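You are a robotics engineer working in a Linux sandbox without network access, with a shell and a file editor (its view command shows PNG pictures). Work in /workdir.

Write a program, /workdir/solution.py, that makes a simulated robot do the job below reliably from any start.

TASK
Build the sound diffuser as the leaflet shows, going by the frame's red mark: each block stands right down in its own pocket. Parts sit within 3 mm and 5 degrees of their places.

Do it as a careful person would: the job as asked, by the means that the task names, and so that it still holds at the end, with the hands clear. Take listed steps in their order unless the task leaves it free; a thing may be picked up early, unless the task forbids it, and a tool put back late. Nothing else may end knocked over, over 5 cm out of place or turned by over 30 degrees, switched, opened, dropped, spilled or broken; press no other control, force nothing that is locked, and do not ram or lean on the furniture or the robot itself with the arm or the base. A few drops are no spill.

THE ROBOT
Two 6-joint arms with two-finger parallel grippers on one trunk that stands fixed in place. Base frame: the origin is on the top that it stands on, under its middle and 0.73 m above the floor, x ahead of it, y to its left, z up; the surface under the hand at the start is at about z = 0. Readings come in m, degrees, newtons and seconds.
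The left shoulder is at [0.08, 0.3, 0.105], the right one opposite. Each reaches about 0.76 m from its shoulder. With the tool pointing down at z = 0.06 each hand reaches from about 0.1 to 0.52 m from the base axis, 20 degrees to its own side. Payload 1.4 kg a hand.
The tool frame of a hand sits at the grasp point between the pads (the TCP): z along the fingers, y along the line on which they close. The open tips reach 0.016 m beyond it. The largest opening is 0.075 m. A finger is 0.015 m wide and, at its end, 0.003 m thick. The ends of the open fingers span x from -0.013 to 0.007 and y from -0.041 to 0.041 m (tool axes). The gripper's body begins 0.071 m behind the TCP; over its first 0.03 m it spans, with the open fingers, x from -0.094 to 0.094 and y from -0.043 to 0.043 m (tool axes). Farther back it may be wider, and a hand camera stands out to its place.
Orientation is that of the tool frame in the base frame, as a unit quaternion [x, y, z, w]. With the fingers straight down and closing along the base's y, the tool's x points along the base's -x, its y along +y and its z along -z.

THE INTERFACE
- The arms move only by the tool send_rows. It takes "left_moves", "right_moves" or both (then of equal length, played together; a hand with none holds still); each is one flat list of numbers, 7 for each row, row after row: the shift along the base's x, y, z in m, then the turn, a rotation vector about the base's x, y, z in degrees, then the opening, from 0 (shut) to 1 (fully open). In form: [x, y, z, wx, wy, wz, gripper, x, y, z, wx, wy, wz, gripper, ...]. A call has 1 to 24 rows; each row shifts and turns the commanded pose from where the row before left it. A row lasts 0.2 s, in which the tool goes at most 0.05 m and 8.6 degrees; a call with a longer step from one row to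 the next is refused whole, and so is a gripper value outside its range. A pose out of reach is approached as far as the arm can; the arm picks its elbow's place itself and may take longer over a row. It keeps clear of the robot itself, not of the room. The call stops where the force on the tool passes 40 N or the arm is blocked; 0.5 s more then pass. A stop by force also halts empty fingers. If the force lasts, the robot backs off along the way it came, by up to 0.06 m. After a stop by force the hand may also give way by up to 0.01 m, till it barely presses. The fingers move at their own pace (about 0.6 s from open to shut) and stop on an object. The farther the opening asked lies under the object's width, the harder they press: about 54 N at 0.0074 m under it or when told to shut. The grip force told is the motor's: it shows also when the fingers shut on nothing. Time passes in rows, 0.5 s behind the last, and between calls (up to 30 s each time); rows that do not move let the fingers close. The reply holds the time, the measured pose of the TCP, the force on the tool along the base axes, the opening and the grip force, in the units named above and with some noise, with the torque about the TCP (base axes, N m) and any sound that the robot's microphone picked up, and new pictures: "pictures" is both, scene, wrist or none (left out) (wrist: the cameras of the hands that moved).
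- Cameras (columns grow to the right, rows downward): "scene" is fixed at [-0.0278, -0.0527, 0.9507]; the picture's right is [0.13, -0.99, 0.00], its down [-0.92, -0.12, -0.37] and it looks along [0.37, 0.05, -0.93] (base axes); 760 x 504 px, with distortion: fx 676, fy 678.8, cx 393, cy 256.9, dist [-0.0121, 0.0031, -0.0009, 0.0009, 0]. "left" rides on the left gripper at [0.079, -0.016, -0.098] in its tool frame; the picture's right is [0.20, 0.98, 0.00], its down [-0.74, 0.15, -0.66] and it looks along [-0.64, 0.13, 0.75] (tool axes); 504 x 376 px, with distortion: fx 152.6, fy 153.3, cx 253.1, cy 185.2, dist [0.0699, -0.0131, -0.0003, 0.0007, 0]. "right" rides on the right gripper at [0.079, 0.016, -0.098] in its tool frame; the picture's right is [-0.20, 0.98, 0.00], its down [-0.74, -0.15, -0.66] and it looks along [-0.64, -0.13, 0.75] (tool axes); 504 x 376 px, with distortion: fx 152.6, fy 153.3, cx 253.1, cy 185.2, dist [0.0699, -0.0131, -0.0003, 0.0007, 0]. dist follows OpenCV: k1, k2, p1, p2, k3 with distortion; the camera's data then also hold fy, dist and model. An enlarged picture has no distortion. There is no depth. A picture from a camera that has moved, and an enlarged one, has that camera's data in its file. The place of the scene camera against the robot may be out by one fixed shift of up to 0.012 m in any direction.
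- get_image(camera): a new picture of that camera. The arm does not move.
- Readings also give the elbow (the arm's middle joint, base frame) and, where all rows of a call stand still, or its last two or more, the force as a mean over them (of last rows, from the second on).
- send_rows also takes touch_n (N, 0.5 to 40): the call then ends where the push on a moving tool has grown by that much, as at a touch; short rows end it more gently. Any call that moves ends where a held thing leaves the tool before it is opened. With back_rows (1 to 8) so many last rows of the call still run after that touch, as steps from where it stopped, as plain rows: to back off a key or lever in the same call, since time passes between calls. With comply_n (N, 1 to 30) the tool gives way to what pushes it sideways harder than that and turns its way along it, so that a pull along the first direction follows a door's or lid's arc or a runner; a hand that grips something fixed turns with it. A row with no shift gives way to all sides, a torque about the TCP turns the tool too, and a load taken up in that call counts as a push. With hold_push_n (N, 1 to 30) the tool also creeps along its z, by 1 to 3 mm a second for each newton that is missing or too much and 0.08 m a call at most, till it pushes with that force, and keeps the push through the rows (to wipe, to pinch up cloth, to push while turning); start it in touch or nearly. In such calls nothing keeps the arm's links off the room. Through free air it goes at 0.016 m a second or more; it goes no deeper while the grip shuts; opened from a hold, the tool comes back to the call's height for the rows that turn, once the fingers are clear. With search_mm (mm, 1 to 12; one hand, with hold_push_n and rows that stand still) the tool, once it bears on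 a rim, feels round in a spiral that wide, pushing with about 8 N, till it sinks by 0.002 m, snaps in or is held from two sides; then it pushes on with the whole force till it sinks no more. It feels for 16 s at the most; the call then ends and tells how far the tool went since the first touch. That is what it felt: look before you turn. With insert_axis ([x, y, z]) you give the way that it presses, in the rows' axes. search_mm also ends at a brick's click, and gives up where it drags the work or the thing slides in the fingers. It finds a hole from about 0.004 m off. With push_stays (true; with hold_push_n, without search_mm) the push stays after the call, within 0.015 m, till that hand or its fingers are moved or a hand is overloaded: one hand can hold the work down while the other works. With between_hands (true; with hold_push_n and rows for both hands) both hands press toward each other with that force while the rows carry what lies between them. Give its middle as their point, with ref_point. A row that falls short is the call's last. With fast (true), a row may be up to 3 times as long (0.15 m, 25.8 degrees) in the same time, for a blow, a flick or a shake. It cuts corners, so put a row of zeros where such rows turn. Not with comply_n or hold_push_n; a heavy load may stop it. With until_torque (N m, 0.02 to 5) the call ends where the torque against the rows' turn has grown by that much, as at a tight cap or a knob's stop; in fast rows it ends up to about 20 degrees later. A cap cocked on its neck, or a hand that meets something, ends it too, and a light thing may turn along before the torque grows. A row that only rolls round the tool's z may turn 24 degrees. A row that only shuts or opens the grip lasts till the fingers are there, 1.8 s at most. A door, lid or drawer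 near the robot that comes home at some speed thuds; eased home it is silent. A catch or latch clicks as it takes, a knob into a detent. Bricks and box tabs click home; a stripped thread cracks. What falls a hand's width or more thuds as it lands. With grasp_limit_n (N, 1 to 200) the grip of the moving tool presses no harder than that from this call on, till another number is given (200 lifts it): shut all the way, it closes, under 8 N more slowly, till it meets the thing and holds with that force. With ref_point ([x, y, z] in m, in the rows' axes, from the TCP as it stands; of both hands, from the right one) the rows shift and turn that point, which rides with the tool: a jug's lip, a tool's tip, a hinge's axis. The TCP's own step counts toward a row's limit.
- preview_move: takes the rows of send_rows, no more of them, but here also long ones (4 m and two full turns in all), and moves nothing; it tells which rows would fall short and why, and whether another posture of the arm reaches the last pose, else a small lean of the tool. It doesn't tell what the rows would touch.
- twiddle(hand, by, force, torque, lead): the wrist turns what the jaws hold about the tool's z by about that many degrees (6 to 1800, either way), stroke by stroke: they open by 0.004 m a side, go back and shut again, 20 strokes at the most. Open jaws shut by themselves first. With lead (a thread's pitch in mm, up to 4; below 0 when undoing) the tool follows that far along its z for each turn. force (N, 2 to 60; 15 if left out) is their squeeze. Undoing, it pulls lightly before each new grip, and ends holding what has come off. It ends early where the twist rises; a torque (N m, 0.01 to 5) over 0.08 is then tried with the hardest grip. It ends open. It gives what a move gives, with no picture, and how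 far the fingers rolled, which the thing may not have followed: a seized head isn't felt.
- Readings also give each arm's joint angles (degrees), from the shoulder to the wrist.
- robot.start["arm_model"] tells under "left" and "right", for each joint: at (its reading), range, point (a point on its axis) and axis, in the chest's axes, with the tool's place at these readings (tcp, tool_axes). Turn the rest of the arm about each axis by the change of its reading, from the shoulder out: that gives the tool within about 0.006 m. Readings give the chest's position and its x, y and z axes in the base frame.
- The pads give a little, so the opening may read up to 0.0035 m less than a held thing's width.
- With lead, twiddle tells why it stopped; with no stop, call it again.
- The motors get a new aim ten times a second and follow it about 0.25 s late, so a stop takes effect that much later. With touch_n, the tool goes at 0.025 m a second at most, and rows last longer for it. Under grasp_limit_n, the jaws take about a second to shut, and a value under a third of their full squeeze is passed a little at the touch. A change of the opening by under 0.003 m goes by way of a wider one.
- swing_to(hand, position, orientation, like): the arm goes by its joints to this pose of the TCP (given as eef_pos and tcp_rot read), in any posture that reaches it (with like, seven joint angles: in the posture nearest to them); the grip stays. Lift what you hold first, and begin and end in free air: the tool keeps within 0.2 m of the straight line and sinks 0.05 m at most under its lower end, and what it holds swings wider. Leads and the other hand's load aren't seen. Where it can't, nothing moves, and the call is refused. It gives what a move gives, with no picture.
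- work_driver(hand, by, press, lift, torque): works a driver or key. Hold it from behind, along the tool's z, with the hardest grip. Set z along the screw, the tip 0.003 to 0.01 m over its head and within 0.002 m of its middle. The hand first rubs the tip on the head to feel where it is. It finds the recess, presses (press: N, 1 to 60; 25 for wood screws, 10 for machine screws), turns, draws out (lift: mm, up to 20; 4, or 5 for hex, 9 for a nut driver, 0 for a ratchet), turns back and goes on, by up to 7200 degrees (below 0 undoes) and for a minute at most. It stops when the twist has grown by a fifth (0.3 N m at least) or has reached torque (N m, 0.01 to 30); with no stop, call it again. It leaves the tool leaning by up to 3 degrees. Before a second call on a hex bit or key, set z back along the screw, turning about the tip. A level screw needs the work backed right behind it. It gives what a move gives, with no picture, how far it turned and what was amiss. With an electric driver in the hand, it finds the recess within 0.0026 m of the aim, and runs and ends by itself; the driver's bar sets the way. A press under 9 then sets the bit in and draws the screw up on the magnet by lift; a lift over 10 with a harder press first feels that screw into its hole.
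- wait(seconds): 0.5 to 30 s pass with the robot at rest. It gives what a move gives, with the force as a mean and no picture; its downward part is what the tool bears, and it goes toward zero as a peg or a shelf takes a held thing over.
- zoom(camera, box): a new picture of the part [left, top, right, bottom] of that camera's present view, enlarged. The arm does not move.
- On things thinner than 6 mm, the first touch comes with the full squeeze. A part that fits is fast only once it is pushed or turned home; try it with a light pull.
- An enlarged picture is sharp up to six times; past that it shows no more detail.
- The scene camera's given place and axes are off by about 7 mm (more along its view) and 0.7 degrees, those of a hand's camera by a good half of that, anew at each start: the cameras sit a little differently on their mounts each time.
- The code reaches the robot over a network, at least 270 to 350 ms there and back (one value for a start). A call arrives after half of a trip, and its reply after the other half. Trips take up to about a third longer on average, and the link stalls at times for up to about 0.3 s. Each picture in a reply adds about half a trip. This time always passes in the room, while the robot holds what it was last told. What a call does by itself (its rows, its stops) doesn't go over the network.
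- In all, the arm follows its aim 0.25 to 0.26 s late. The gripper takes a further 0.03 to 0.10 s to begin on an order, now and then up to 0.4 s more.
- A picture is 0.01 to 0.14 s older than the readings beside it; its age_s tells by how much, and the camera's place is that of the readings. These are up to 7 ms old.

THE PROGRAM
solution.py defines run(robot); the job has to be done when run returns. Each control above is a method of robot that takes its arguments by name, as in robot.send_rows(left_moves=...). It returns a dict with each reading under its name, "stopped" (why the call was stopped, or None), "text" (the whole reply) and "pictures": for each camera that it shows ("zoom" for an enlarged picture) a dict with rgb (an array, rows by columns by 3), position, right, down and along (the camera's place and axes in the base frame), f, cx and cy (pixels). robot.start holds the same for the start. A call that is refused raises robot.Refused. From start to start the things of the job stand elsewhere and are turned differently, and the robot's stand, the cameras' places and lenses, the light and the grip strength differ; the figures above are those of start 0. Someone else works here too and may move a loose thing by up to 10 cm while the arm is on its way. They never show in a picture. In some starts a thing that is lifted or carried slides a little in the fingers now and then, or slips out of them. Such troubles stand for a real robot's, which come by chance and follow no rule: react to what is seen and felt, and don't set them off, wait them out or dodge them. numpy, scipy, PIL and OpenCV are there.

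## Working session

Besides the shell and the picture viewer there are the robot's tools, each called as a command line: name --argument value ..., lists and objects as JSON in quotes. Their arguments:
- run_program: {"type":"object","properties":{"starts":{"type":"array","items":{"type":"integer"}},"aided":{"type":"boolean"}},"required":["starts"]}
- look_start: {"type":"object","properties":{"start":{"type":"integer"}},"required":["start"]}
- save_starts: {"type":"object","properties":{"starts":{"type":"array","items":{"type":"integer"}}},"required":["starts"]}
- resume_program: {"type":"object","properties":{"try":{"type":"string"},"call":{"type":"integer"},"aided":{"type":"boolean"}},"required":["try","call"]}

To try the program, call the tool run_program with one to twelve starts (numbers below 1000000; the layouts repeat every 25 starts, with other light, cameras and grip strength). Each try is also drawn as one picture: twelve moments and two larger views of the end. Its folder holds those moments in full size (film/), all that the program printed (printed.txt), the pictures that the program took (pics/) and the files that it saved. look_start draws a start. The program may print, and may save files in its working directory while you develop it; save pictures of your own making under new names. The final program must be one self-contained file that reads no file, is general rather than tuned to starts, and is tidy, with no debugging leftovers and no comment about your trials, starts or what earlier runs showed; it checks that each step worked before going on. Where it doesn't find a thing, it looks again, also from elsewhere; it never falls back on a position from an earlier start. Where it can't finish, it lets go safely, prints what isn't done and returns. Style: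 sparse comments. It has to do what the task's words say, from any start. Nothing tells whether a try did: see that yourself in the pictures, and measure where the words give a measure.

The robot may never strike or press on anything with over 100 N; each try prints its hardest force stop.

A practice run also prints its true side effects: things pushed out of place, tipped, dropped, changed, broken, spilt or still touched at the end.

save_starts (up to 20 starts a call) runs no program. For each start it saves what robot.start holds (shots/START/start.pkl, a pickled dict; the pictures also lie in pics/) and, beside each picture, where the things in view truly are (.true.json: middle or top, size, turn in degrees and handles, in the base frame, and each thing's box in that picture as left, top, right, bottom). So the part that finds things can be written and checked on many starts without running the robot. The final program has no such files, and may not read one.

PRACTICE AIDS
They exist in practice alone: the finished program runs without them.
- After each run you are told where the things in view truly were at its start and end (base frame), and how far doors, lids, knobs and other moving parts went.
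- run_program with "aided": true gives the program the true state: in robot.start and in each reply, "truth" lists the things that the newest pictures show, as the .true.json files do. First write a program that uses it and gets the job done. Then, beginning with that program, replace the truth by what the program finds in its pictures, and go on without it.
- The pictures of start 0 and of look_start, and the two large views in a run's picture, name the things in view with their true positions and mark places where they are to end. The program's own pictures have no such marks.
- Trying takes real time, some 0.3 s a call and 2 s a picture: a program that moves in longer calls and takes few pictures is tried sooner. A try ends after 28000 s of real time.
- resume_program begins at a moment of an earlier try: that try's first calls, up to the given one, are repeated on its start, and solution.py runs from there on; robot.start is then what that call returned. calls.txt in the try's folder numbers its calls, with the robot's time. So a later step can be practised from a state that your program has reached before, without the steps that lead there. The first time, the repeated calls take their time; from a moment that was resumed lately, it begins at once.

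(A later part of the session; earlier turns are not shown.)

```bash
cd /workdir && cat src/plan.py src/move.py
```

```text
# ---------------------------------------------------------------- planning

TRAVEL, RUNG = 0.02, 0.01
MAST = [(pose(turns(Y, -22 * RAD), [0.012, 0, 0.07]), np.array([[-0.02, -0.02, 0], [0.02, 0.02, 0.5]])),
        (HERE, np.array([[-0.2, -0.06, 0.5], [0.05, 0.06, 1]]))]
ARM_FOOT = np.array([[-0.036, -0.036, 0], [0.036, 0.036, 0.07]])
# The controller keeps about OWN_ROOM round these cores of the mast's foot, the arm's base and the upper arm.
MAST_FOOT = np.array([[-0.011, -0.011, 0], [0.011, 0.011, 0.045]])
SHOULDER = np.array([[-0.02, -0.01, 0], [0, 0.01, 0.07]])
UPPER_ARM = np.array([[0, -0.005, -0.008], [0, 0.005, 0.26]])
OWN_ROOM = 0.045


class Planner:
    """Collision checks and paths for one arm, with the things as they are now known."""

    def __init__(self, world, hand, gap, load=None, without=()):
        self.world, self.hand, self.kin = world, hand, world.kin[hand]
        self.points, self.pivot = hand_points(hand, gap), np.zeros((1, 3))
        self.camera_end = len(self.points)
        if load is not None:
            self.pivot = apply(load[1], CORNERS * FINE[load[0]].bounds[1])
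            pts = apply(load[1], block_points(load[0]))
            self.points = np.r_[self.points, np.c_[pts, np.zeros(len(pts))]]
        self.doubtful = []
        self.boxes = world.zones + MAST + [(T, LEAFLET) for T in world.leaflets]
        self.boxes += [(pose(None, world.foot(h)), ARM_FOOT) for h in HANDS]
        self.boxes += [(world.pose(t), FINE[t.kind].bounds) for t in world.things()
                       if t not in without and t.parent not in HANDS]
        other = HANDS[hand == "left"]
        q = world.kin[other].inverse(world.reading[other]) if world.parked(other) else PARK[other]
        skin = hand_points(other, OPENING)
        skin = apply(world.tool_at(other, q), np.r_[skin[::9], skin[-5:]][:, :3])
        self.other = np.r_[arm_balls(world.kin[other], q[None])[0], np.c_[skin, np.full(len(skin), 0.04)]]

    def own_room(self, qs):
        tools, swing = self.kin.forward(qs), turns(Z, qs[:, 0])
        pts = self.points[:, :3] @ tools[:, :3, :3].transpose(0, 2, 1) + tools[:, None, :3, 3]
        low = box_distance((pts - self.world.foot(self.hand)) @ swing, np.eye(4), SHOULDER)
        high = box_distance((pts - self.kin.links(qs)[:, :1]) @ (swing @ turns(Y, qs[:, 1])), np.eye(4), UPPER_ARM)
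        return (np.min([low, high, box_distance(pts, HERE, MAST_FOOT)], 0) - self.points[:, 3]).min(1) - OWN_ROOM

    def clearance(self, qs):
        """The least distance from anything, for each set of angles."""
        qs, points = np.array(qs), self.points
        tools = self.world.tool_at(self.hand, qs)
        pts = points[:, :3] @ tools[:, :3, :3].transpose(0, 2, 1) + tools[:, None, :3, 3]
        balls = arm_balls(self.kin, qs)
        few = np.r_[0:len(points):5, self.camera_end - 5:self.camera_end]
        least = np.minimum(self.own_room(qs) + 0.01, (pts[..., 2] - points[:, 3]).min(1))
        pts = np.concatenate([pts, balls[:, 3:, :3]], 1)
        radius = np.r_[points[:, 3], balls[0, 3:, 3]]
        few = np.r_[few, len(points):len(radius)]
        for T, box in self.boxes:
            near = np.flatnonzero((box_distance(pts[:, few], T, box) - radius[few]).min(1) < 0.07)
            if len(near):
                least[near] = np.minimum(least[near], (box_distance(pts[near], T, box) - radius).min(1))
        for T, box in self.doubtful:
            room = (box_distance(pts, T, box) - radius).min(1)
            least = np.minimum(least, np.maximum(room, 0.009 + 0.03 * room))
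        other = np.linalg.norm(pts[:, few, None] - self.other[:, :3], axis=3) - self.other[:, 3]
        return np.minimum(least, (other.min(2) - radius[few]).min(1) - 0.01)

    def climb(self, q, rise):
        """Straight up, the fingers swinging outward where the wrist needs it."""
        path, T = [q], self.world.tool_at(self.hand, q)
        for _ in range(round(rise / RUNG)):
            T = shifted(T, [0, 0, RUNG])
            axis = np.array([math.sin(path[-1][0]), -math.cos(path[-1][0]), 0])
            ends = apply(T, self.pivot)
            about = ends[np.argsort(ends[:, 2])[:4]].mean(0)
            for swing in np.arange(0, 6, 0.5) * RAD:
                S = nudged(T, np.r_[swing * axis, 0, 0, 0], about)
                q = self.world.angles(self.hand, S, min(3 * RAD, self.kin.room(path[0])))
                if q is not None:
                    break
            if q is None:
                break
            path.append(q)
            T = S
        return path

    def line(self, a, b):
        n = int(np.abs((b - a) * [0.5, 0.5, 0.45, 0.3, 0.25, 0.15]).sum() / 0.015) + 1
        return [a + (b - a) * k / n for k in range(n + 1)]

    def column(self, q, rise=0.2):
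        """The part of the climb from q that is no tighter than q itself, and the clearance along it."""
        path = self.climb(q, rise)
        room = self.clearance(path)
        tight = np.flatnonzero(room < min(room[0] - 0.001, 0.002))
        n = tight[0] if len(tight) else len(path)
        return path[:n], room[:n]

    def route(self, a, b, above=0.0, tries=100):
        """Three legs from a to b: up, across and down, as low as is clear. None if there is no way."""
        height = [self.world.tool_at(self.hand, q)[2, 3] for q in (a, b)]
        columns = [self.column(q, max(height) + 0.16 - z) for q, z in zip((a, b), height)]
        exits = []
        for (path, room), low in zip(columns, (0, round(above / RUNG))):
            if len(room) <= low:
                return None
            clear = low + np.flatnonzero(room[low:] >= min(TRAVEL, room[low:].max()))
            exits.append(np.union1d(clear[::3], clear[-1:]))
        pairs = sorted(((i, j) for i in exits[0] for j in exits[1]),
                       key=lambda p: p[0] + p[1] + 0.5 * abs((height[0] - height[1]) / RUNG + p[0] - p[1]))
        (up, up_room), (down, down_room) = columns

        def clear(path, i, j):
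            need = min(TRAVEL - 0.004, max(up_room[i], 0) - 0.0005, max(down_room[j], 0.008) - 0.001)
            return self.clearance(path[1::4] or path).min() >= need and self.clearance(path).min() >= need

        for i, j in pairs:
            across = self.line(up[i], down[j])
            if clear(across, i, j):
                return [up[:i + 1], across, down[j::-1]]
        for _ in range(tries):
            i, j = pairs[RANDOM.integers(len(pairs))]
            via = (up[i] + down[j]) / 2 + RANDOM.normal(size=6) * [0.2, 0.3, 0.3, 0.3, 0.25, 0.5]
            via[1] -= 0.25
            if self.kin.room(via) > 2 * RAD and self.clearance([via])[0] >= TRAVEL:
                across = self.line(up[i], via) + self.line(via, down[j])[1:]
                if clear(across, i, j):
                    return [up[:i + 1], across, down[j::-1]]
        return None

    def viewpoints(self, target, radius, earlier):
        """Angles from which the hand's camera has a good view of a patch of the table, the best first."""
        qs = RANDOM.uniform(np.array([-125, -45, 45, 30, -50, -112]) * RAD,
                            np.array([125, 45, 145, 84, 50, 112]) * RAD, (20000, 6))
        tools = self.world.tool_at(self.hand, qs)
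        cameras = tools @ self.world.mounted(self.hand)
        ray = target - cameras[:, :3, 3]
        c = (ray[:, None] + radius * np.r_[AXES[:2], -AXES[:2], 0.3 * AXES[2:]]) @ cameras[:, :3, :3]
        shown = (np.abs(c[..., 0]) < 1.5 * c[..., 2]) & (c[..., 1] > -1.1 * c[..., 2]) & (c[..., 1] < 0.15 * c[..., 2])
        distance = np.linalg.norm(ray, axis=1)
        fresh = np.min([np.linalg.norm(cameras[:, :3, 3] - p, axis=1) for p in earlier] + [0 * distance + 0.15], 0)
        merit = 3 * shown.mean(1) - ray[:, 2] / distance - distance + 3 * fresh - 2 * (tools[:, 2, 3] < 0.14)
        for batch in np.argsort(-merit)[:3000].reshape(-1, 50):
            yield from qs[batch[self.clearance(qs[batch]) >= TRAVEL]]


def arm_balls(kin, qs):
    """Spheres along the upper arm (the first five), the forearm and the wrist."""
    shoulder, elbow, end, wrist = kin.links(qs).transpose(1, 0, 2)[:, :, None]
    ahead = np.cross(turns(Z, qs[:, :1])[..., 1], end - wrist) / kin.neck
    t = np.linspace(0, 1, 5)[:, None]
    centres = np.concatenate([shoulder + t * (elbow - shoulder), elbow + t[1:] * (end - elbow),
                              wrist, wrist + 0.06 * ahead], 1)
    return np.dstack([centres, np.tile([0.04] * 4 + [0.05] + [0.04] * 6, (len(qs), 1))])


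# ---------------------------------------------------------------- choosing a move

OPEN_GAP, RELEASE_GAP, GATE = 0.055, 0.049, 0.004
PAD = np.array([-0.005, 0, 0.006])
QUARTERS = pose(turns(Z, np.arange(4) * math.pi / 2))
SYMMETRIES = np.r_[QUARTERS, pose(turns(X, math.pi)) @ QUARTERS]


def holds(kind, leans=(10, 0, 20, 30, 38, -10, -20, -30)):
    """Poses of the tool at the top end of a block, in the block's axes, each with its cost."""
    found = []
    for lean in leans:
        R = tool_axes(0, lean * RAD)
        for depth, cost in ((0.019, 0), (0.013, 1)) if kind else ((0.012, 0), (0.009, 1.5)):
            height = LENGTHS[kind] / 2 - depth - (R @ [0, 0, FINGER[0, 0]])[2]
            found.append((pose(R, [-(R @ PAD)[0], 0, height]), cost + (abs(lean - 10) / 25) ** 2))
    return found


def steep_holds(kind):
    """Holds from a slant, which can stand a lying block up."""
    found = []
    for lean in (46, 52, 58, 64, 70, -40, -46, -52):
        R = tool_axes(0, lean * RAD)
        for side in (0, 0.006, 0.012):
            at = np.array([-math.copysign(side, lean), 0, LENGTHS[kind] / 2 - 0.011])
            found.append((pose(R, at - R @ PAD), 100 * side))
    return found


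def side_holds(kind):
    """Holds across a lying block."""
    return [(pose(R, [-0.007, 0, along * LENGTHS[kind]] - R @ PAD), 3 * abs(along) + abs(lean - 100) / 20)
            for lean in (100, 90, 115, 130, 75) for R in [tool_axes(0, lean * RAD)] for along in (0, 0.25, -0.25)]


class Stop:
    """One end of a move. The block is at seat in the anchor's axes, the tool at hold in the block's."""

    def __init__(self, anchor, seat, hold, cost, pocket=None):
        self.anchor, self.seat, self.hold, self.cost, self.pocket = anchor, seat, hold, cost, pocket
        self.q = self.open = None

    def pose(self, world):
        return world.pose(self.anchor) @ self.seat

    def tool(self, world, rise=0.0):
        return shifted(self.pose(world) @ self.hold, [0, 0, rise])

    def gate(self, world):
        """Where the tool is when the block's foot is just over the rim of its pocket, or the table."""
        return self.tool(world, GATE + (RIM - FLOOR if self.pocket else 0))


def reachable(planner, stops, least, rise):
    """The stops at which the hand has room and from which it can rise straight, the easiest first."""
    world, kept = planner.world, []
    for stop in stops:
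        tool = stop.tool(world)
        stop.q = world.angles(planner.hand, tool, 4 * RAD) if tool[2, 2] < -0.3 else None
        if stop.q is not None and world.angles(planner.hand, shifted(tool, [0, 0, rise])) is not None:
            kept.append(stop)
    rooms = planner.clearance([stop.q for stop in kept]) if kept else []
    for stop, room in zip(kept, rooms):
        stop.cost += max(0, 1 - room / (least + 0.008)) * 3 + max(0, 1 - planner.kin.room(stop.q) / (12 * RAD))
        stop.cost += 3 * sum(np.abs(stop.q - q).max() < 4 * RAD for q in world.mishaps[planner.hand])
    return sorted((stop for stop, room in zip(kept, rooms) if room >= least), key=lambda stop: stop.cost)


def picks(world, hand, block, grips, without=()):
    stops = [Stop(block, turn, hold, cost) for turn in SYMMETRIES for hold, cost in grips]
    stops = reachable(Planner(world, hand, OPEN_GAP, None, [block, *without]), stops, 0.003, 0.02)
    if stops:
        eyes = np.array([(stop.tool(world, 0.04) @ world.mounted(hand))[:3, 3] for stop in stops])
        hidden = [np.any([hidden_by(boxes, T, corner, eyes) for boxes, T in world.solids([block, world.frame])], 0)
                  for corner in sorted(world.corners(block), key=lambda p: p[Z])[4:]]
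        for stop, share in zip(stops, np.mean(hidden, 0)):
            stop.cost += 3 * share
    return stops


def places(world, hand, goals, grips, without=()):
    """A goal is a pose in the frame's axes, a cost, and a pocket or else None for the table."""
    stops = [Stop(world.frame, seat, hold, cost, pocket)
             for goal, cost, pocket in goals for seat in goal @ QUARTERS for hold, _ in grips]
    return reachable(Planner(world, hand, RELEASE_GAP, None, without), stops, 0.001, 0.03)


def way_in(arms, hand, block, stop, without=()):
    """Whether there is a clear column over the stop, for the open hand and for the block in it."""
    if stop.open is None:
        world, picking, without = arms.world, stop.anchor is block, [block, *without]
        q = stop.q if picking else world.angles(hand, stop.gate(world))
        room = Planner(world, hand, SIDE, (block.kind, inv(stop.hold)), without).column(q)[1]
        planner = Planner(world, hand, OPEN_GAP if picking else RELEASE_GAP, None, without)
        column, empty = planner.column(stop.q)
        stop.open = (room.max() > 0.012 and (picking or room[0] > -0.002) and len(empty) > 3 and empty[3:].max() > 0.012
                     and (planner.own_room(np.array(column[:8])).min() > 0.025 or arms.allows(hand, column[:8])))
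    return stop.open


def best_move(arms, blocks, goals, grips, without=()):
    """The easiest hand, pick and place that bring one of the blocks to one of the goals, or None."""
    world, pairs = arms.world, []
    for hand in filter(world.calibrated, HANDS):
        starts = [start for block in blocks for start in picks(world, hand, block, grips, without)]
        usable = [grip for grip in grips if any(start.hold is grip[0] for start in starts)]
        ends = places(world, hand, goals, usable, [*without, *(blocks if len(blocks) == 1 else [])])
        ways = {pocket: pocket is not None and sum(end.pocket == pocket for end in ends) for _, _, pocket in goals}
        pairs += [(start.cost + end.cost + start.anchor.failures + 0.01 * ways[end.pocket] + 0.3 * world.parked(hand)
                   + 0.2 * abs(start.q[5] - end.q[5]), hand, start, end)
                  for start in starts for end in ends if end.hold is start.hold]
    routes = 0
    for _, hand, start, end in sorted(pairs, key=lambda pair: pair[0]):
        block = start.anchor
        if way_in(arms, hand, block, start, without) and way_in(arms, hand, block, end, without):
            carry = Planner(world, hand, SIDE, (block.kind, inv(start.hold)), [block, *without])
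            if carry.route(start.q, world.angles(hand, end.gate(world)), tries=20):
                return hand, start, end
            routes += 1
            if routes > 12:
                break
    return None


# ---------------------------------------------------------------- the robot

class Arms:
    """Sends moves, takes pictures and keeps the readings."""

    def __init__(self, robot, world):
        self.robot, self.world = robot, world
        self.grip = {h: OPENING for h in HANDS}
        self.reply = robot.start

    def note(self, reply):
        self.reply = reply
        for h in HANDS:
            self.world.reading[h] = read_pose(reply, h)

    def gap(self, hand):
        return self.reply[hand + "_finger_gap"]

    def q(self, hand):
        return self.world.kin[hand].inverse(self.world.reading[hand])

    def rows(self, hand, poses):
        rows = []
        for last, T in zip(poses, poses[1:]):
            rows += [*(T[:3, 3] - last[:3, 3]), *(rotvec(T[:3, :3] @ last[:3, :3].T) / RAD), self.grip[hand] / OPENING]
        return {hand + "_moves": [float(v) for v in rows]}

    def send(self, hand, poses, **options):
        """Makes the steps between the motor poses, a row each. Returns why it stopped early, or None."""
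        for k in range(0, len(poses) - 1, 24):
            self.note(self.robot.send_rows(**self.rows(hand, poses[k:k + 25]), **options))
            why = self.reply["stopped"] or next((s for s in SHORTFALLS if s in self.reply["text"]), None)
            if why:
                return why
        return None

    def allows(self, hand, column):
        """Whether the controller would let the hand down the column, even a little nearer to the shoulder."""
        kin = self.world.kin[hand]
        nearer = turns(Z, column[0][0]) @ [-0.003, 0, -0.002]
        poses = [*kin.forward(np.linspace(self.q(hand), column[-1], 8)), *(shifted(kin.forward(q), nearer) for q in column[::-1])]
        short = re.search(r"fall short: rows?([\d, ]+)", self.robot.preview_move(**self.rows(hand, poses))["text"])
        return not short or all(int(row) < 8 for row in re.findall(r"\d+", short[1]))

    def follow(self, hand, legs, step=0.04):
        """Goes along the legs of a route, with a short rest at the end of each. False if the arm falls short."""
        poses = [self.world.reading[hand]]
        for leg in legs:
            if len(leg) > 1:
                poses += thin([poses[-1], *self.world.kin[hand].forward(np.array(leg[1:]))], step)[1:]
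                poses.append(poses[-1])
        why = self.send(hand, poses)
        if why and why not in SHORTFALLS:
            raise Trouble(why)
        return not why

    def steer(self, hand, T, step=0.015, **options):
        """One straight move toward the true tool pose T."""
        return self.send(hand, thin([self.world.reading[hand], self.world.motor_pose(hand, T)], step), **options)

    def rest(self, hand, **options):
        return self.send(hand, [self.world.reading[hand]] * 3, **options)

    def set_gap(self, hand, gap):
        self.grip[hand] = gap
        self.rest(hand)

    def scene(self):
        return Picture(self.robot.get_image(camera="scene")["pictures"]["scene"], "scene", self.world.tint["scene"])

    def look(self, hand, pts):
        """An enlarged picture of the points from the hand's camera."""
        w, lens = self.world, self.robot.start["pictures"][hand]
        c = apply(inv(w.tool(hand) @ w.mounted(hand)), pts)
        size = np.array(lens["rgb"].shape[1::-1])
        px = np.clip(c[:, :2] / np.maximum(c[:, 2:], 0.02) * lens["f"] + [lens["cx"], lens["cy"]], 0, size)
        half = size * np.clip((np.ptp(px, axis=0) / size).max(), 0.2, 0.8) / 2
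        middle = np.clip((px.min(0) + px.max(0)) / 2, half, size - half)
        box = [int(v) for v in np.r_[middle - half, middle + half]]
        pic = self.robot.zoom(camera=hand, box=box)["pictures"]["zoom"]
        w.reading[hand] = camera_pose(pic) @ inv(w.eye[hand])
        w.new_posture(hand)
        return self.wrap(pic, hand)

    def wrap(self, pic, hand):
        w = self.world
        picture = Picture(pic, hand, w.tint[hand], w.reading[hand], inv(w.mounted(hand)), self.gap(hand))
        picture.T = w.camera(picture)
        return picture


SHORTFALLS = ("out of reach", "robot's body")


def thin(poses, step):
    """As few rows as keep close to the poses and within a row's limits."""
    dense = poses[:1]
    for T in poses[1:]:
        shift, turn = apart(dense[-1], T)
        n = int(max(shift / step, turn / (7.5 * RAD))) + 1
        dense += [blend(dense[-1], T, (k + 1) / n) for k in range(n)]
    rows, i = dense[:1], 0
    while i < len(dense) - 1:
        j = i + 1
        while j < len(dense) - 1:
            shift, turn = apart(dense[i], dense[j + 1])
            bow = apart(blend(dense[i], dense[j + 1], 0.5), blend(dense[(i + j + 1) // 2], dense[(i + j + 2) // 2], 0.5))
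            if shift > step or turn > 7.5 * RAD or bow[0] > 0.003 or bow[1] > 1 * RAD:
                break
            j += 1
        rows.append(dense[j])
        i = j
    return rows
```

```bash
cd /workdir && cat src/job.py
```

```text
# ---------------------------------------------------------------- keeping track of things

UNSEEN_LEAFLETS = (pose(turns(Y, LEAFLET_LEAN), [0.39, 0, 0]), np.array([[0, -1, 0], [0.3, 1, 0.31]]))
UNSEEN_THINGS = (HERE, np.array([[0.12, -1, -1], [1, 1, 0.17]]))
UNSEEN_BLOCKS = (HERE, np.array([[-1, -1, -1], [1, 1, 0.11]]))
OVER_FRAME = np.array([[-OUTER, -OUTER, 0], [OUTER, OUTER, 0.16]])
# How far a thing may have shifted unnoticed: on the table, in the fingers, in its pocket.
NUDGED, SLID, UNSEATED = spread([0, 0, 4], [5, 5, 0]), spread([1, 5, 1], [3, 0.5, 3]), spread(3, [2, 2, 5])


def around(point, radius, height=0.1):
    return point * [1, 1, 0] + np.r_[radius * AXES[:2], -radius * AXES[:2], height * AXES[2:]]


class Lookout:
    """Moves the hands about and finds the frame, the leaflets and the blocks."""

    def __init__(self, robot):
        self.world = World(robot.start)
        self.arms = Arms(robot, self.world)
        self.eyes, self.spots, self.bare = [], None, None

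    def planner(self, hand):
        w, block = self.world, self.world.load(hand)
        return Planner(w, hand, max(self.arms.grip[hand], self.arms.gap(hand)), block and (block.kind, w.local(block)))

    def travel(self, planner, q, above=0.0):
        """Goes to the angles q, or to that far above them."""
        hand = planner.hand
        for _ in range(3):
            legs = planner.route(self.arms.q(hand), q, above)
            if legs is None:
                raise Trouble("no clear way")
            legs[2] = legs[2][:len(legs[2]) - round(above / RUNG)]
            if self.arms.follow(hand, legs, 0.03 if self.world.load(hand) else 0.04):
                return
        raise Trouble("the arm falls short")

    def rise(self, hand, height):
        self.arms.follow(hand, [self.planner(hand).column(self.arms.q(hand), height)[0]], 0.015)

    def aloft(self, hand):
        """A planner that also keeps clear of blocks whose places are not known."""
        w, planner = self.world, self.planner(hand)
        planner.doubtful = [UNSEEN_BLOCKS] + [(w.pose(w.frame), OVER_FRAME)] * w.frame.known
        return planner

    def park(self, hand):
        if not self.world.parked(hand):
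            self.travel(self.aloft(hand), PARK[hand])

    def use(self, hand):
        self.park(HANDS[hand == "left"])

    def view(self, hand, target, radius=0.17):
        """A picture of a patch of the table, from a place not used lately."""
        self.use(hand)
        planner = self.aloft(hand)
        for q, _ in zip(planner.viewpoints(target * [1, 1, 0], radius, self.eyes[-8:]), range(6)):
            try:
                self.travel(planner, q)
            except Trouble:
                continue
            pic = self.arms.look(hand, around(target, radius + 0.03))
            self.eyes.append(pic.T[:3, 3])
            return pic
        raise Trouble("no place to look from")

    def viewer(self, point):
        w = self.world
        hands = list(filter(w.load, HANDS)) or list(filter(w.calibrated, HANDS)) or HANDS
        return min(hands, key=lambda h: np.linalg.norm(w.foot(h) - point) + 0.08 * w.parked(h))

    def sight_frame(self, pic):
        w = self.world
        seen = w.sight(pic, w.frame, [NUDGED], SEEN if w.calibrated(pic.camera) else 0.65)
        w.sightings[pic.camera] += bool(seen)
        return seen

    def find_frame(self, *hints):
        """Returns the picture in which it is found."""
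        w = self.world
        hints = [*hints, *(T[:3, 3] for T in frame_guesses(self.arms.scene())[:2])]
        for hint in hints + [np.array([0.3, y, 0]) for y in (0, -0.3, 0.3, -0.15, 0.15, 0)]:
            pic = self.view(self.viewer(hint), hint)
            for T in frame_guesses(pic, 0.08):
                before = w.x.copy(), w.P.copy(), w.frame.T
                w.set(w.frame, T, spread([0.1, 0.1, 8], [30, 30, 0.3]))
                if w.sight(pic, w.frame, least=0.68):
                    w.sightings[pic.camera] += 1
                    return pic
                w.x, w.P, w.frame.T = before
        raise Trouble("the frame is not found")

    def survey(self):
        w, arms = self.world, self.arms
        w.zones = [UNSEEN_LEAFLETS, UNSEEN_THINGS]
        first = [arms.wrap(arms.robot.start["pictures"][h], h) for h in HANDS]
        for hand, pic in zip(HANDS, first):
            w.sight(pic, w.fingers[hand], least=0.5)
            planner = self.planner(hand)
            up = planner.climb(arms.q(hand), 0.08)
            arms.follow(hand, [up, planner.line(up[-1], PARK[hand])])
        pictures = [self.find_frame()]
        middle = w.pose(w.frame)[:3, 3]
        hands = [h for h in HANDS if abs(w.foot(h)[1] - middle[1]) < 0.55]
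        patches = [np.array([x, middle[1] + y, 0]) for x, y in
                   ((0.18, 0.22), (0.42, 0.22), (0.45, 0), (0.42, -0.22), (0.18, -0.22), (0.12, 0))]
        for hand in sorted(hands, key=w.parked):
            for _ in range(5):
                if not w.calibrated(hand):
                    pictures.append(self.view(hand, middle))
                    self.sight_frame(pictures[-1])
            for patch in patches:
                if hand == min(hands, key=lambda h: np.linalg.norm(w.foot(h) - patch)):
                    pictures.append(self.view(hand, patch))
                    self.sight_frame(pictures[-1])
        self.realign(pictures + first)
        sheets = find_leaflets(pictures + [pic for pic in first if w.calibrated(pic.camera)], middle)
        w.leaflets = [T for score, T in sheets if score > 0.2]
        w.zones = [(HERE, np.array([[0.12, middle[1] + 0.43, -1], [1, 2, 0.19]])),
                   (HERE, np.array([[0.12, -2, -1], [1, middle[1] - 0.45, 0.19]]))]
        self.spots = grid([0.03, middle[1] - 0.38, 0], [0.6, middle[1] + 0.39, 1e-3], 0.02)
        self.search(pictures)
        self.realign(pictures)
        solids, self.bare = w.solids(), 0
        for pic in pictures:
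            like, in_view = pic.colour_at(self.spots, TABLE)
            self.bare += (like - 0.25) * (in_view & pic.unhidden(self.spots, solids))

    def realign(self, pictures):
        for hand in HANDS:
            self.world.new_posture(hand)
        for pic in pictures:
            pic.T = self.world.camera(pic)

    def find_blocks(self, pictures, near=None):
        """Fits the missing blocks: standing ones first, then, near a point, fallen ones."""
        w, found = self.world, []
        self.realign(pictures)
        F, flat = w.pose(w.frame), spread([0.1, 0.1, 3], [5, 5, 0.3])
        for kind in (TEAL, ORANGE, BROWN, CREAM):
            missing = [b for b in w.blocks if b.kind == kind and not b.known]
            if not missing:
                continue
            solids = w.solids()
            fits = [(*fit, flat) for fit in table_fits(pictures, kind, False, F[1, 3], solids)]
            if near is not None:
                fits += [(*fit, flat / 3) for fit in pocket_fits(pictures, kind, F, solids)]
                if sum(score > 0.75 and w.rests(kind, T) for score, T, _ in fits) < len(missing):
                    fits += [(*fit, flat) for fit in table_fits(pictures, kind, True, F[1, 3], solids)]
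                    fits += [(score - 0.06, T, spread(3, 4)) for score, T in loose_fits(pictures, kind, near, solids)]
            for score, T, sigma in sorted(fits, key=lambda fit: -fit[0]):
                if missing and score > 0.52 and w.rests(kind, T):
                    found.append(missing.pop())
                    w.set(found[-1], T, sigma)
        for pic in pictures if found else []:
            w.new_posture(pic.camera)
            for block in found:
                w.sight(pic, block, [NUDGED], 0.6)
        for block in found:
            w.count_in(block)
        self.realign(pictures)

    def search(self, pictures, near=None, views=8):
        """Looks at what has been seen least, or near a point, till all blocks are found."""
        w, spots = self.world, self.spots + [0, 0, 0.02]
        close = np.linalg.norm(spots[:, None] - spots, axis=2) < 0.09
        for k in range(views + 1):
            if len(pictures) > 1:
                self.find_blocks(pictures, near)
            if k == views or all(b.known for b in w.blocks):
                return
            solids = w.solids()
            chance = np.all([box_distance(spots, T, boxes[0]) > 0 for boxes, T in solids], 0) + 0.05
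            for pic in pictures:
                chance = chance * (1 - 0.6 * pic.colour_at(spots, TABLE)[1] * pic.unhidden(spots, solids))
            if near is not None:
                chance = (chance + 0.02) * (0.03 + np.exp(-(np.linalg.norm(spots - near * [1, 1, 0], axis=1) / 0.1) ** 2))
            spot = spots[(close @ chance).argmax()]
            pictures.append(self.view(self.viewer(spot), spot, 0.13))
            self.check(pictures[-1])

    def check(self, pic, *first):
        """Sights what the picture should show and forgets the loose blocks that are not there.
        Tells whether the frame, or what stands in it, is seen in its place."""
        w = self.world
        seen = {block: w.sight(pic, block, [UNSEATED, 3 * UNSEATED] if block.pocket else [NUDGED]) for block in first}
        seen[w.frame] = self.sight_frame(pic)
        for block in w.blocks:
            if block.known and block not in seen and block.parent not in HANDS:
                seen[block] = w.sight(pic, block, [] if block.pocket else [NUDGED])
        for block in w.blocks:
            if seen.get(block) is False and (block in first or not block.pocket):
                w.forget(block)
            elif block in first and block.pocket and not w.stands_in(block, block.pocket):
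                w.set(block, w.pose(block), spread(3, 4))
        seated = [seen.get(block) for block in w.blocks if block.pocket]
        return seen[w.frame] or seated.count(True) > 1 + 2 * seated.count(False)


# ---------------------------------------------------------------- the job

SQUEEZE, PATIENCE = 0.03, 12
# Heights of a block's foot over the pocket's floor: just above the rim, and deep enough to let go.
HOVER, INSIDE = 0.019, 0.0075


class Job(Lookout):

    def pockets(self, kind):
        return [(pocket_pose(*pocket), 0, pocket) for pocket in self.world.vacant(kind)]

    def clearings(self, block, lying=False, avoid=None):
        """Goals on bare table with room round them, where an arm works at ease."""
        w, spots = self.world, self.spots
        F = w.pose(w.frame)
        room = np.min([box_distance(spots + [0, 0, 0.02], w.pose(t), FINE[t.kind].bounds)
                       for t in w.things() if t is not block], 0)
        room = np.min([room, KDTree(spots[self.bare < -0.1]).query(spots)[0] + 0.01,
                       *(box_distance(spots + [0, 0, 0.02], T, LEAFLET) - 0.04 for T in w.leaflets)], 0)
        reach = np.min([np.abs(np.linalg.norm(spots - w.foot(h), axis=1) - 0.3) for h in HANDS if w.calibrated(h)], 0)
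        merit = 1 + 20 * np.minimum(room, 0.08) - 3 * reach - 2 * np.linalg.norm(spots - F[:3, 3], axis=1)
        merit *= room > (LENGTHS[block.kind] / 2 + 0.025 if lying else 0.042)
        if avoid is not None:
            merit *= np.linalg.norm(spots - avoid * [1, 1, 0], axis=1) > 0.14
        goals = []
        for k, T in enumerate(peaks(pose(None, spots), merit, 0, 8, 0.05)):
            if lying:
                foot = min((w.foot(h) for h in HANDS if w.calibrated(h)), key=lambda p: np.linalg.norm(p - T[:3, 3]))
                heading = math.atan2(T[1, 3] - foot[1], T[0, 3] - foot[0])
                turned = [pose(turns(Z, heading + a) @ LYING, [0, 0, SIDE / 2]) for a in (0, math.pi)]
            else:
                turned = [pose(turns(Z, a * RAD), [0, 0, LENGTHS[block.kind] / 2]) for a in (0, 30, 60)]
            goals += [(inv(F) @ T @ S, 0.3 * k, None) for S in turned]
        return goals

    def choose(self):
        """The next move: what has fallen on the frame first, then the leaflet's order."""
        w = self.world
        loose = [b for b in w.blocks if b.known and not b.pocket and b.failures < PATIENCE]
        strays = [b for b in loose if np.abs(apply(inv(w.pose(w.frame)), w.pose(b)[:3, 3])[:2]).max() < OUTER + 0.01]
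        for blocks in [[b] for b in strays] + [[b for b in loose if b.kind == kind] for kind in range(4) if self.due(kind)]:
            if blocks:
                kind = blocks[0].kind
                move = self.due(kind) and best_move(self.arms, blocks, self.pockets(kind), holds(kind)) or self.detour(blocks)
                if move:
                    return move
        return None

    def due(self, kind):
        return all(b.pocket for b in self.world.blocks if b.kind < kind)

    def detour(self, blocks):
        """A move onto the table that makes way for a move into a pocket."""
        w = self.world
        for block in sorted(blocks, key=lambda b: b.failures):
            kind, T = block.kind, w.pose(block)
            grips = holds(kind) + steep_holds(kind)
            move = best_move(self.arms, [block], self.clearings(block), grips)
            if not move and abs(T[2, 2]) < 0.9:
                move = best_move(self.arms, [block], self.clearings(block, True), side_holds(kind))
            near = [b for b in w.blocks if b.known and not b.pocket and 0 < apart(w.pose(b), T)[0] < 0.15]
            near.sort(key=lambda b: apart(w.pose(b), T)[0])
            for others in [[b] for b in near] + [near] * (len(near) > 1):
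                if not move and best_move(self.arms, [block], self.clearings(block), grips + side_holds(kind), others):
                    for other in others:
                        move = move or best_move(self.arms, [other], self.clearings(other, avoid=T[:3, 3]), holds(other.kind))
            if move:
                block.failures += 1
                return move
        return None

    def above(self, hand, T, rise):
        """The pose of the tool that far up the climb from T."""
        q = self.world.angles(hand, T, 0)
        if q is None:
            raise Trouble("out of reach")
        return self.world.tool_at(hand, self.planner(hand).climb(q, rise)[-1])

    def pick(self, hand, stop):
        w, arms, block = self.world, self.arms, stop.anchor
        planned = stop.pose(w)

        def look(radius):
            known = len(w.things())
            self.check(arms.look(hand, around(planned[:3, 3], radius, 2 * planned[2, 3])), block)
            if len(w.things()) < known or apart(stop.pose(w), planned)[0] > 0.012:
                raise Trouble("a block is not where it was")

        self.use(hand)
        arms.grip[hand] = OPEN_GAP
        self.travel(self.planner(hand), stop.q, 0.06)
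        look(0.13)
        arms.steer(hand, self.above(hand, stop.tool(w), 0.03))
        look(0.06)
        for rise in (0.01, 0):
            if arms.steer(hand, self.above(hand, stop.tool(w), rise), touch_n=12):
                raise Trouble("the fingers have met something")
        arms.set_gap(hand, SQUEEZE)
        if not 0.036 < arms.gap(hand) < 0.045:
            w.forget(block)
            raise Trouble("the grip has failed")
        held, ideal = inv(w.tool(hand)) @ stop.pose(w), inv(stop.hold)
        tip = rotvec(held[:3, :3] @ ideal[:3, :3].T) * [0, 1, 0]
        w.set(block, pose(rot(tip) @ ideal[:3, :3], held[:3, 3] * [1, 0, 1]), spread([1, 2, 1], [2, 0.7, 2]), hand)

    def sight_load(self, hand, stop):
        """One picture of the held block and its goal."""
        w, block = self.world, self.world.load(hand)
        pic = self.arms.look(hand, np.r_[w.corners(block), around(stop.pose(w)[:3, 3], 0.08, 0)])
        if w.sight(pic, block, [SLID, 3 * SLID]) is False:
            raise Trouble("the block is not seen in the hand")
        stop.hold = inv(w.local(block))
        if not self.check(pic) and stop.pocket:
            self.find_frame(w.pose(w.frame)[:3, 3])
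            raise Trouble("the frame was not where it had been")

    def foot(self, hand, stop):
        """Where the held block's lower end is from its goal."""
        w, block = self.world, self.world.load(hand)
        goal = apply(stop.pose(w), CORNERS * FINE[block.kind].bounds[1])
        return (w.corners(block) - goal)[np.argsort(goal[:, 2])[:4]].mean(0)

    def lower(self, hand, stop, height):
        """Brings the held block down to that height over its goal, in steps that also correct its place."""
        rises = np.arange(height + 0.01, self.foot(hand, stop)[Z] + 0.003, 0.025)[::-1]
        for rise in [*rises, height]:
            if self.arms.steer(hand, self.above(hand, stop.tool(self.world, height), rise - height), touch_n=12):
                break

    def insert(self, hand, stop):
        w, arms, aim = self.world, self.arms, np.array([0, 0, HOVER])
        self.lower(hand, stop, HOVER + 0.003)
        self.sight_load(hand, stop)
        for _ in range(8):
            for _ in range(4):
                arms.steer(hand, shifted(stop.tool(w), aim), touch_n=12)
                before = self.foot(hand, stop)
                if np.abs((before - aim) / [0.0007, 0.0007, 0.003]).max() < 1:
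                    break
            w.loosen(w.frame, spread([0, 0, 0.2], [0.7, 0.7, 0]))
            arms.steer(hand, shifted(stop.tool(w, -0.001), aim * [1, 1, 0]), touch_n=8)
            if INSIDE < self.foot(hand, stop)[Z] < 0.0115:
                arms.steer(hand, stop.tool(w, -0.001), touch_n=12)
            self.sight_load(hand, stop)
            after = self.foot(hand, stop)
            if after[Z] < INSIDE:
                return
            if after[Z] > HOVER + 0.006:
                break
            # It stands on the rim: the next try allows for the way the arm drifts on its way down.
            aim[:2] = np.clip((aim + before - after)[:2] / 2, -0.002, 0.002)
            arms.steer(hand, shifted(w.tool(hand), [0, 0, HOVER + 0.003 - after[Z]]))
        raise Trouble("the block does not go in")

    def set_down(self, hand, stop):
        self.lower(hand, stop, 0.008)
        for _ in range(3):
            touched = self.arms.steer(hand, stop.tool(self.world, -0.004), touch_n=7)
            if not touched or self.foot(hand, stop)[Z] < 0.004:
                return
        raise Trouble("the block does not reach the table")

    def place(self, hand, stop):
        w, arms, block = self.world, self.arms, self.world.load(hand)
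        stop.hold = planned = inv(w.local(block))
        planner, q = self.planner(hand), w.angles(hand, stop.gate(w), 0)
        if q is None:
            raise Trouble("the goal is out of reach")
        self.travel(planner, q, RUNG * max(2, np.argmax(planner.column(q)[1] > 0.01)))
        self.sight_load(hand, stop)
        shift, turn = apart(stop.hold, planned)
        if shift > 0.005 or turn > 4 * RAD:
            print(f"{NAMES[block.kind]} block: it has slid in the fingers")
            return
        (self.insert if stop.pocket else self.set_down)(hand, stop)
        arms.set_gap(hand, RELEASE_GAP)
        if stop.pocket:
            w.set(block, stop.seat, IN_POCKET, w.frame, stop.pocket)
        else:
            w.set(block, stop.pose(w), spread([0.1, 0.1, 3], [3, 3, 0.3]))
        self.rise(hand, 0.05)
        self.check(arms.look(hand, around(stop.pose(w)[:3, 3], 0.1)), block)
        if not block.known or block.pocket != stop.pocket:
            raise Trouble("the block is not where it was put")

    def new_goal(self, hand):
        """Where the block in the hand can go as it is now held."""
        w, block = self.world, self.world.load(hand)
        grips = [(inv(w.local(block)), 0)]
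        due = self.due(block.kind) and block.failures % 4 != 3
        for goals in [self.pockets(block.kind)] * due + [self.clearings(block), self.clearings(block, True)]:
            stops = places(w, hand, goals, grips)
            for stop in sorted(stops, key=lambda stop: stop.cost + 2 * np.abs(stop.q - self.arms.q(hand)).max()):
                if way_in(self.arms, hand, block, stop):
                    return stop
        return None

    def step(self):
        """Does one move. False when there is none left."""
        w, arms = self.world, self.arms
        hand = next(filter(w.load, HANDS), None)
        lost = [b for b in w.blocks if not b.known and b.failures < PATIENCE]
        if hand:
            block, start, end = w.load(hand), None, self.new_goal(hand)
            if end is None:
                return False
        elif lost:
            self.search([], lost[0].T[:3, 3] if lost[0].T is not HERE else None)
            lost[0].failures += 3 * (not lost[0].known)
            return True
        else:
            move = self.choose()
            if move is None:
                return False
            hand, start, end = move
            block = start.anchor
        try:
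            if start:
                self.pick(hand, start)
            self.place(hand, end)
        except Trouble as trouble:
            print(f"{NAMES[block.kind]} block: {trouble}")
            block.failures += 1
            w.mishaps[hand].append((end if w.load(hand) or not start else start).q)
            if w.load(hand) and arms.gap(hand) < 0.036:
                w.forget(block)
            if not w.load(hand):
                arms.set_gap(hand, OPEN_GAP)
                self.rise(hand, min(0.06, 0.19 - w.tool(hand)[Z, 3]))
        return True

    def work(self):
        self.survey()
        for _ in range(70):
            try:
                if not self.step():
                    break
            except Trouble as trouble:
                print(trouble)
        for hand in HANDS:
            self.park(hand)


def run(robot):
    Job(robot).work()
```

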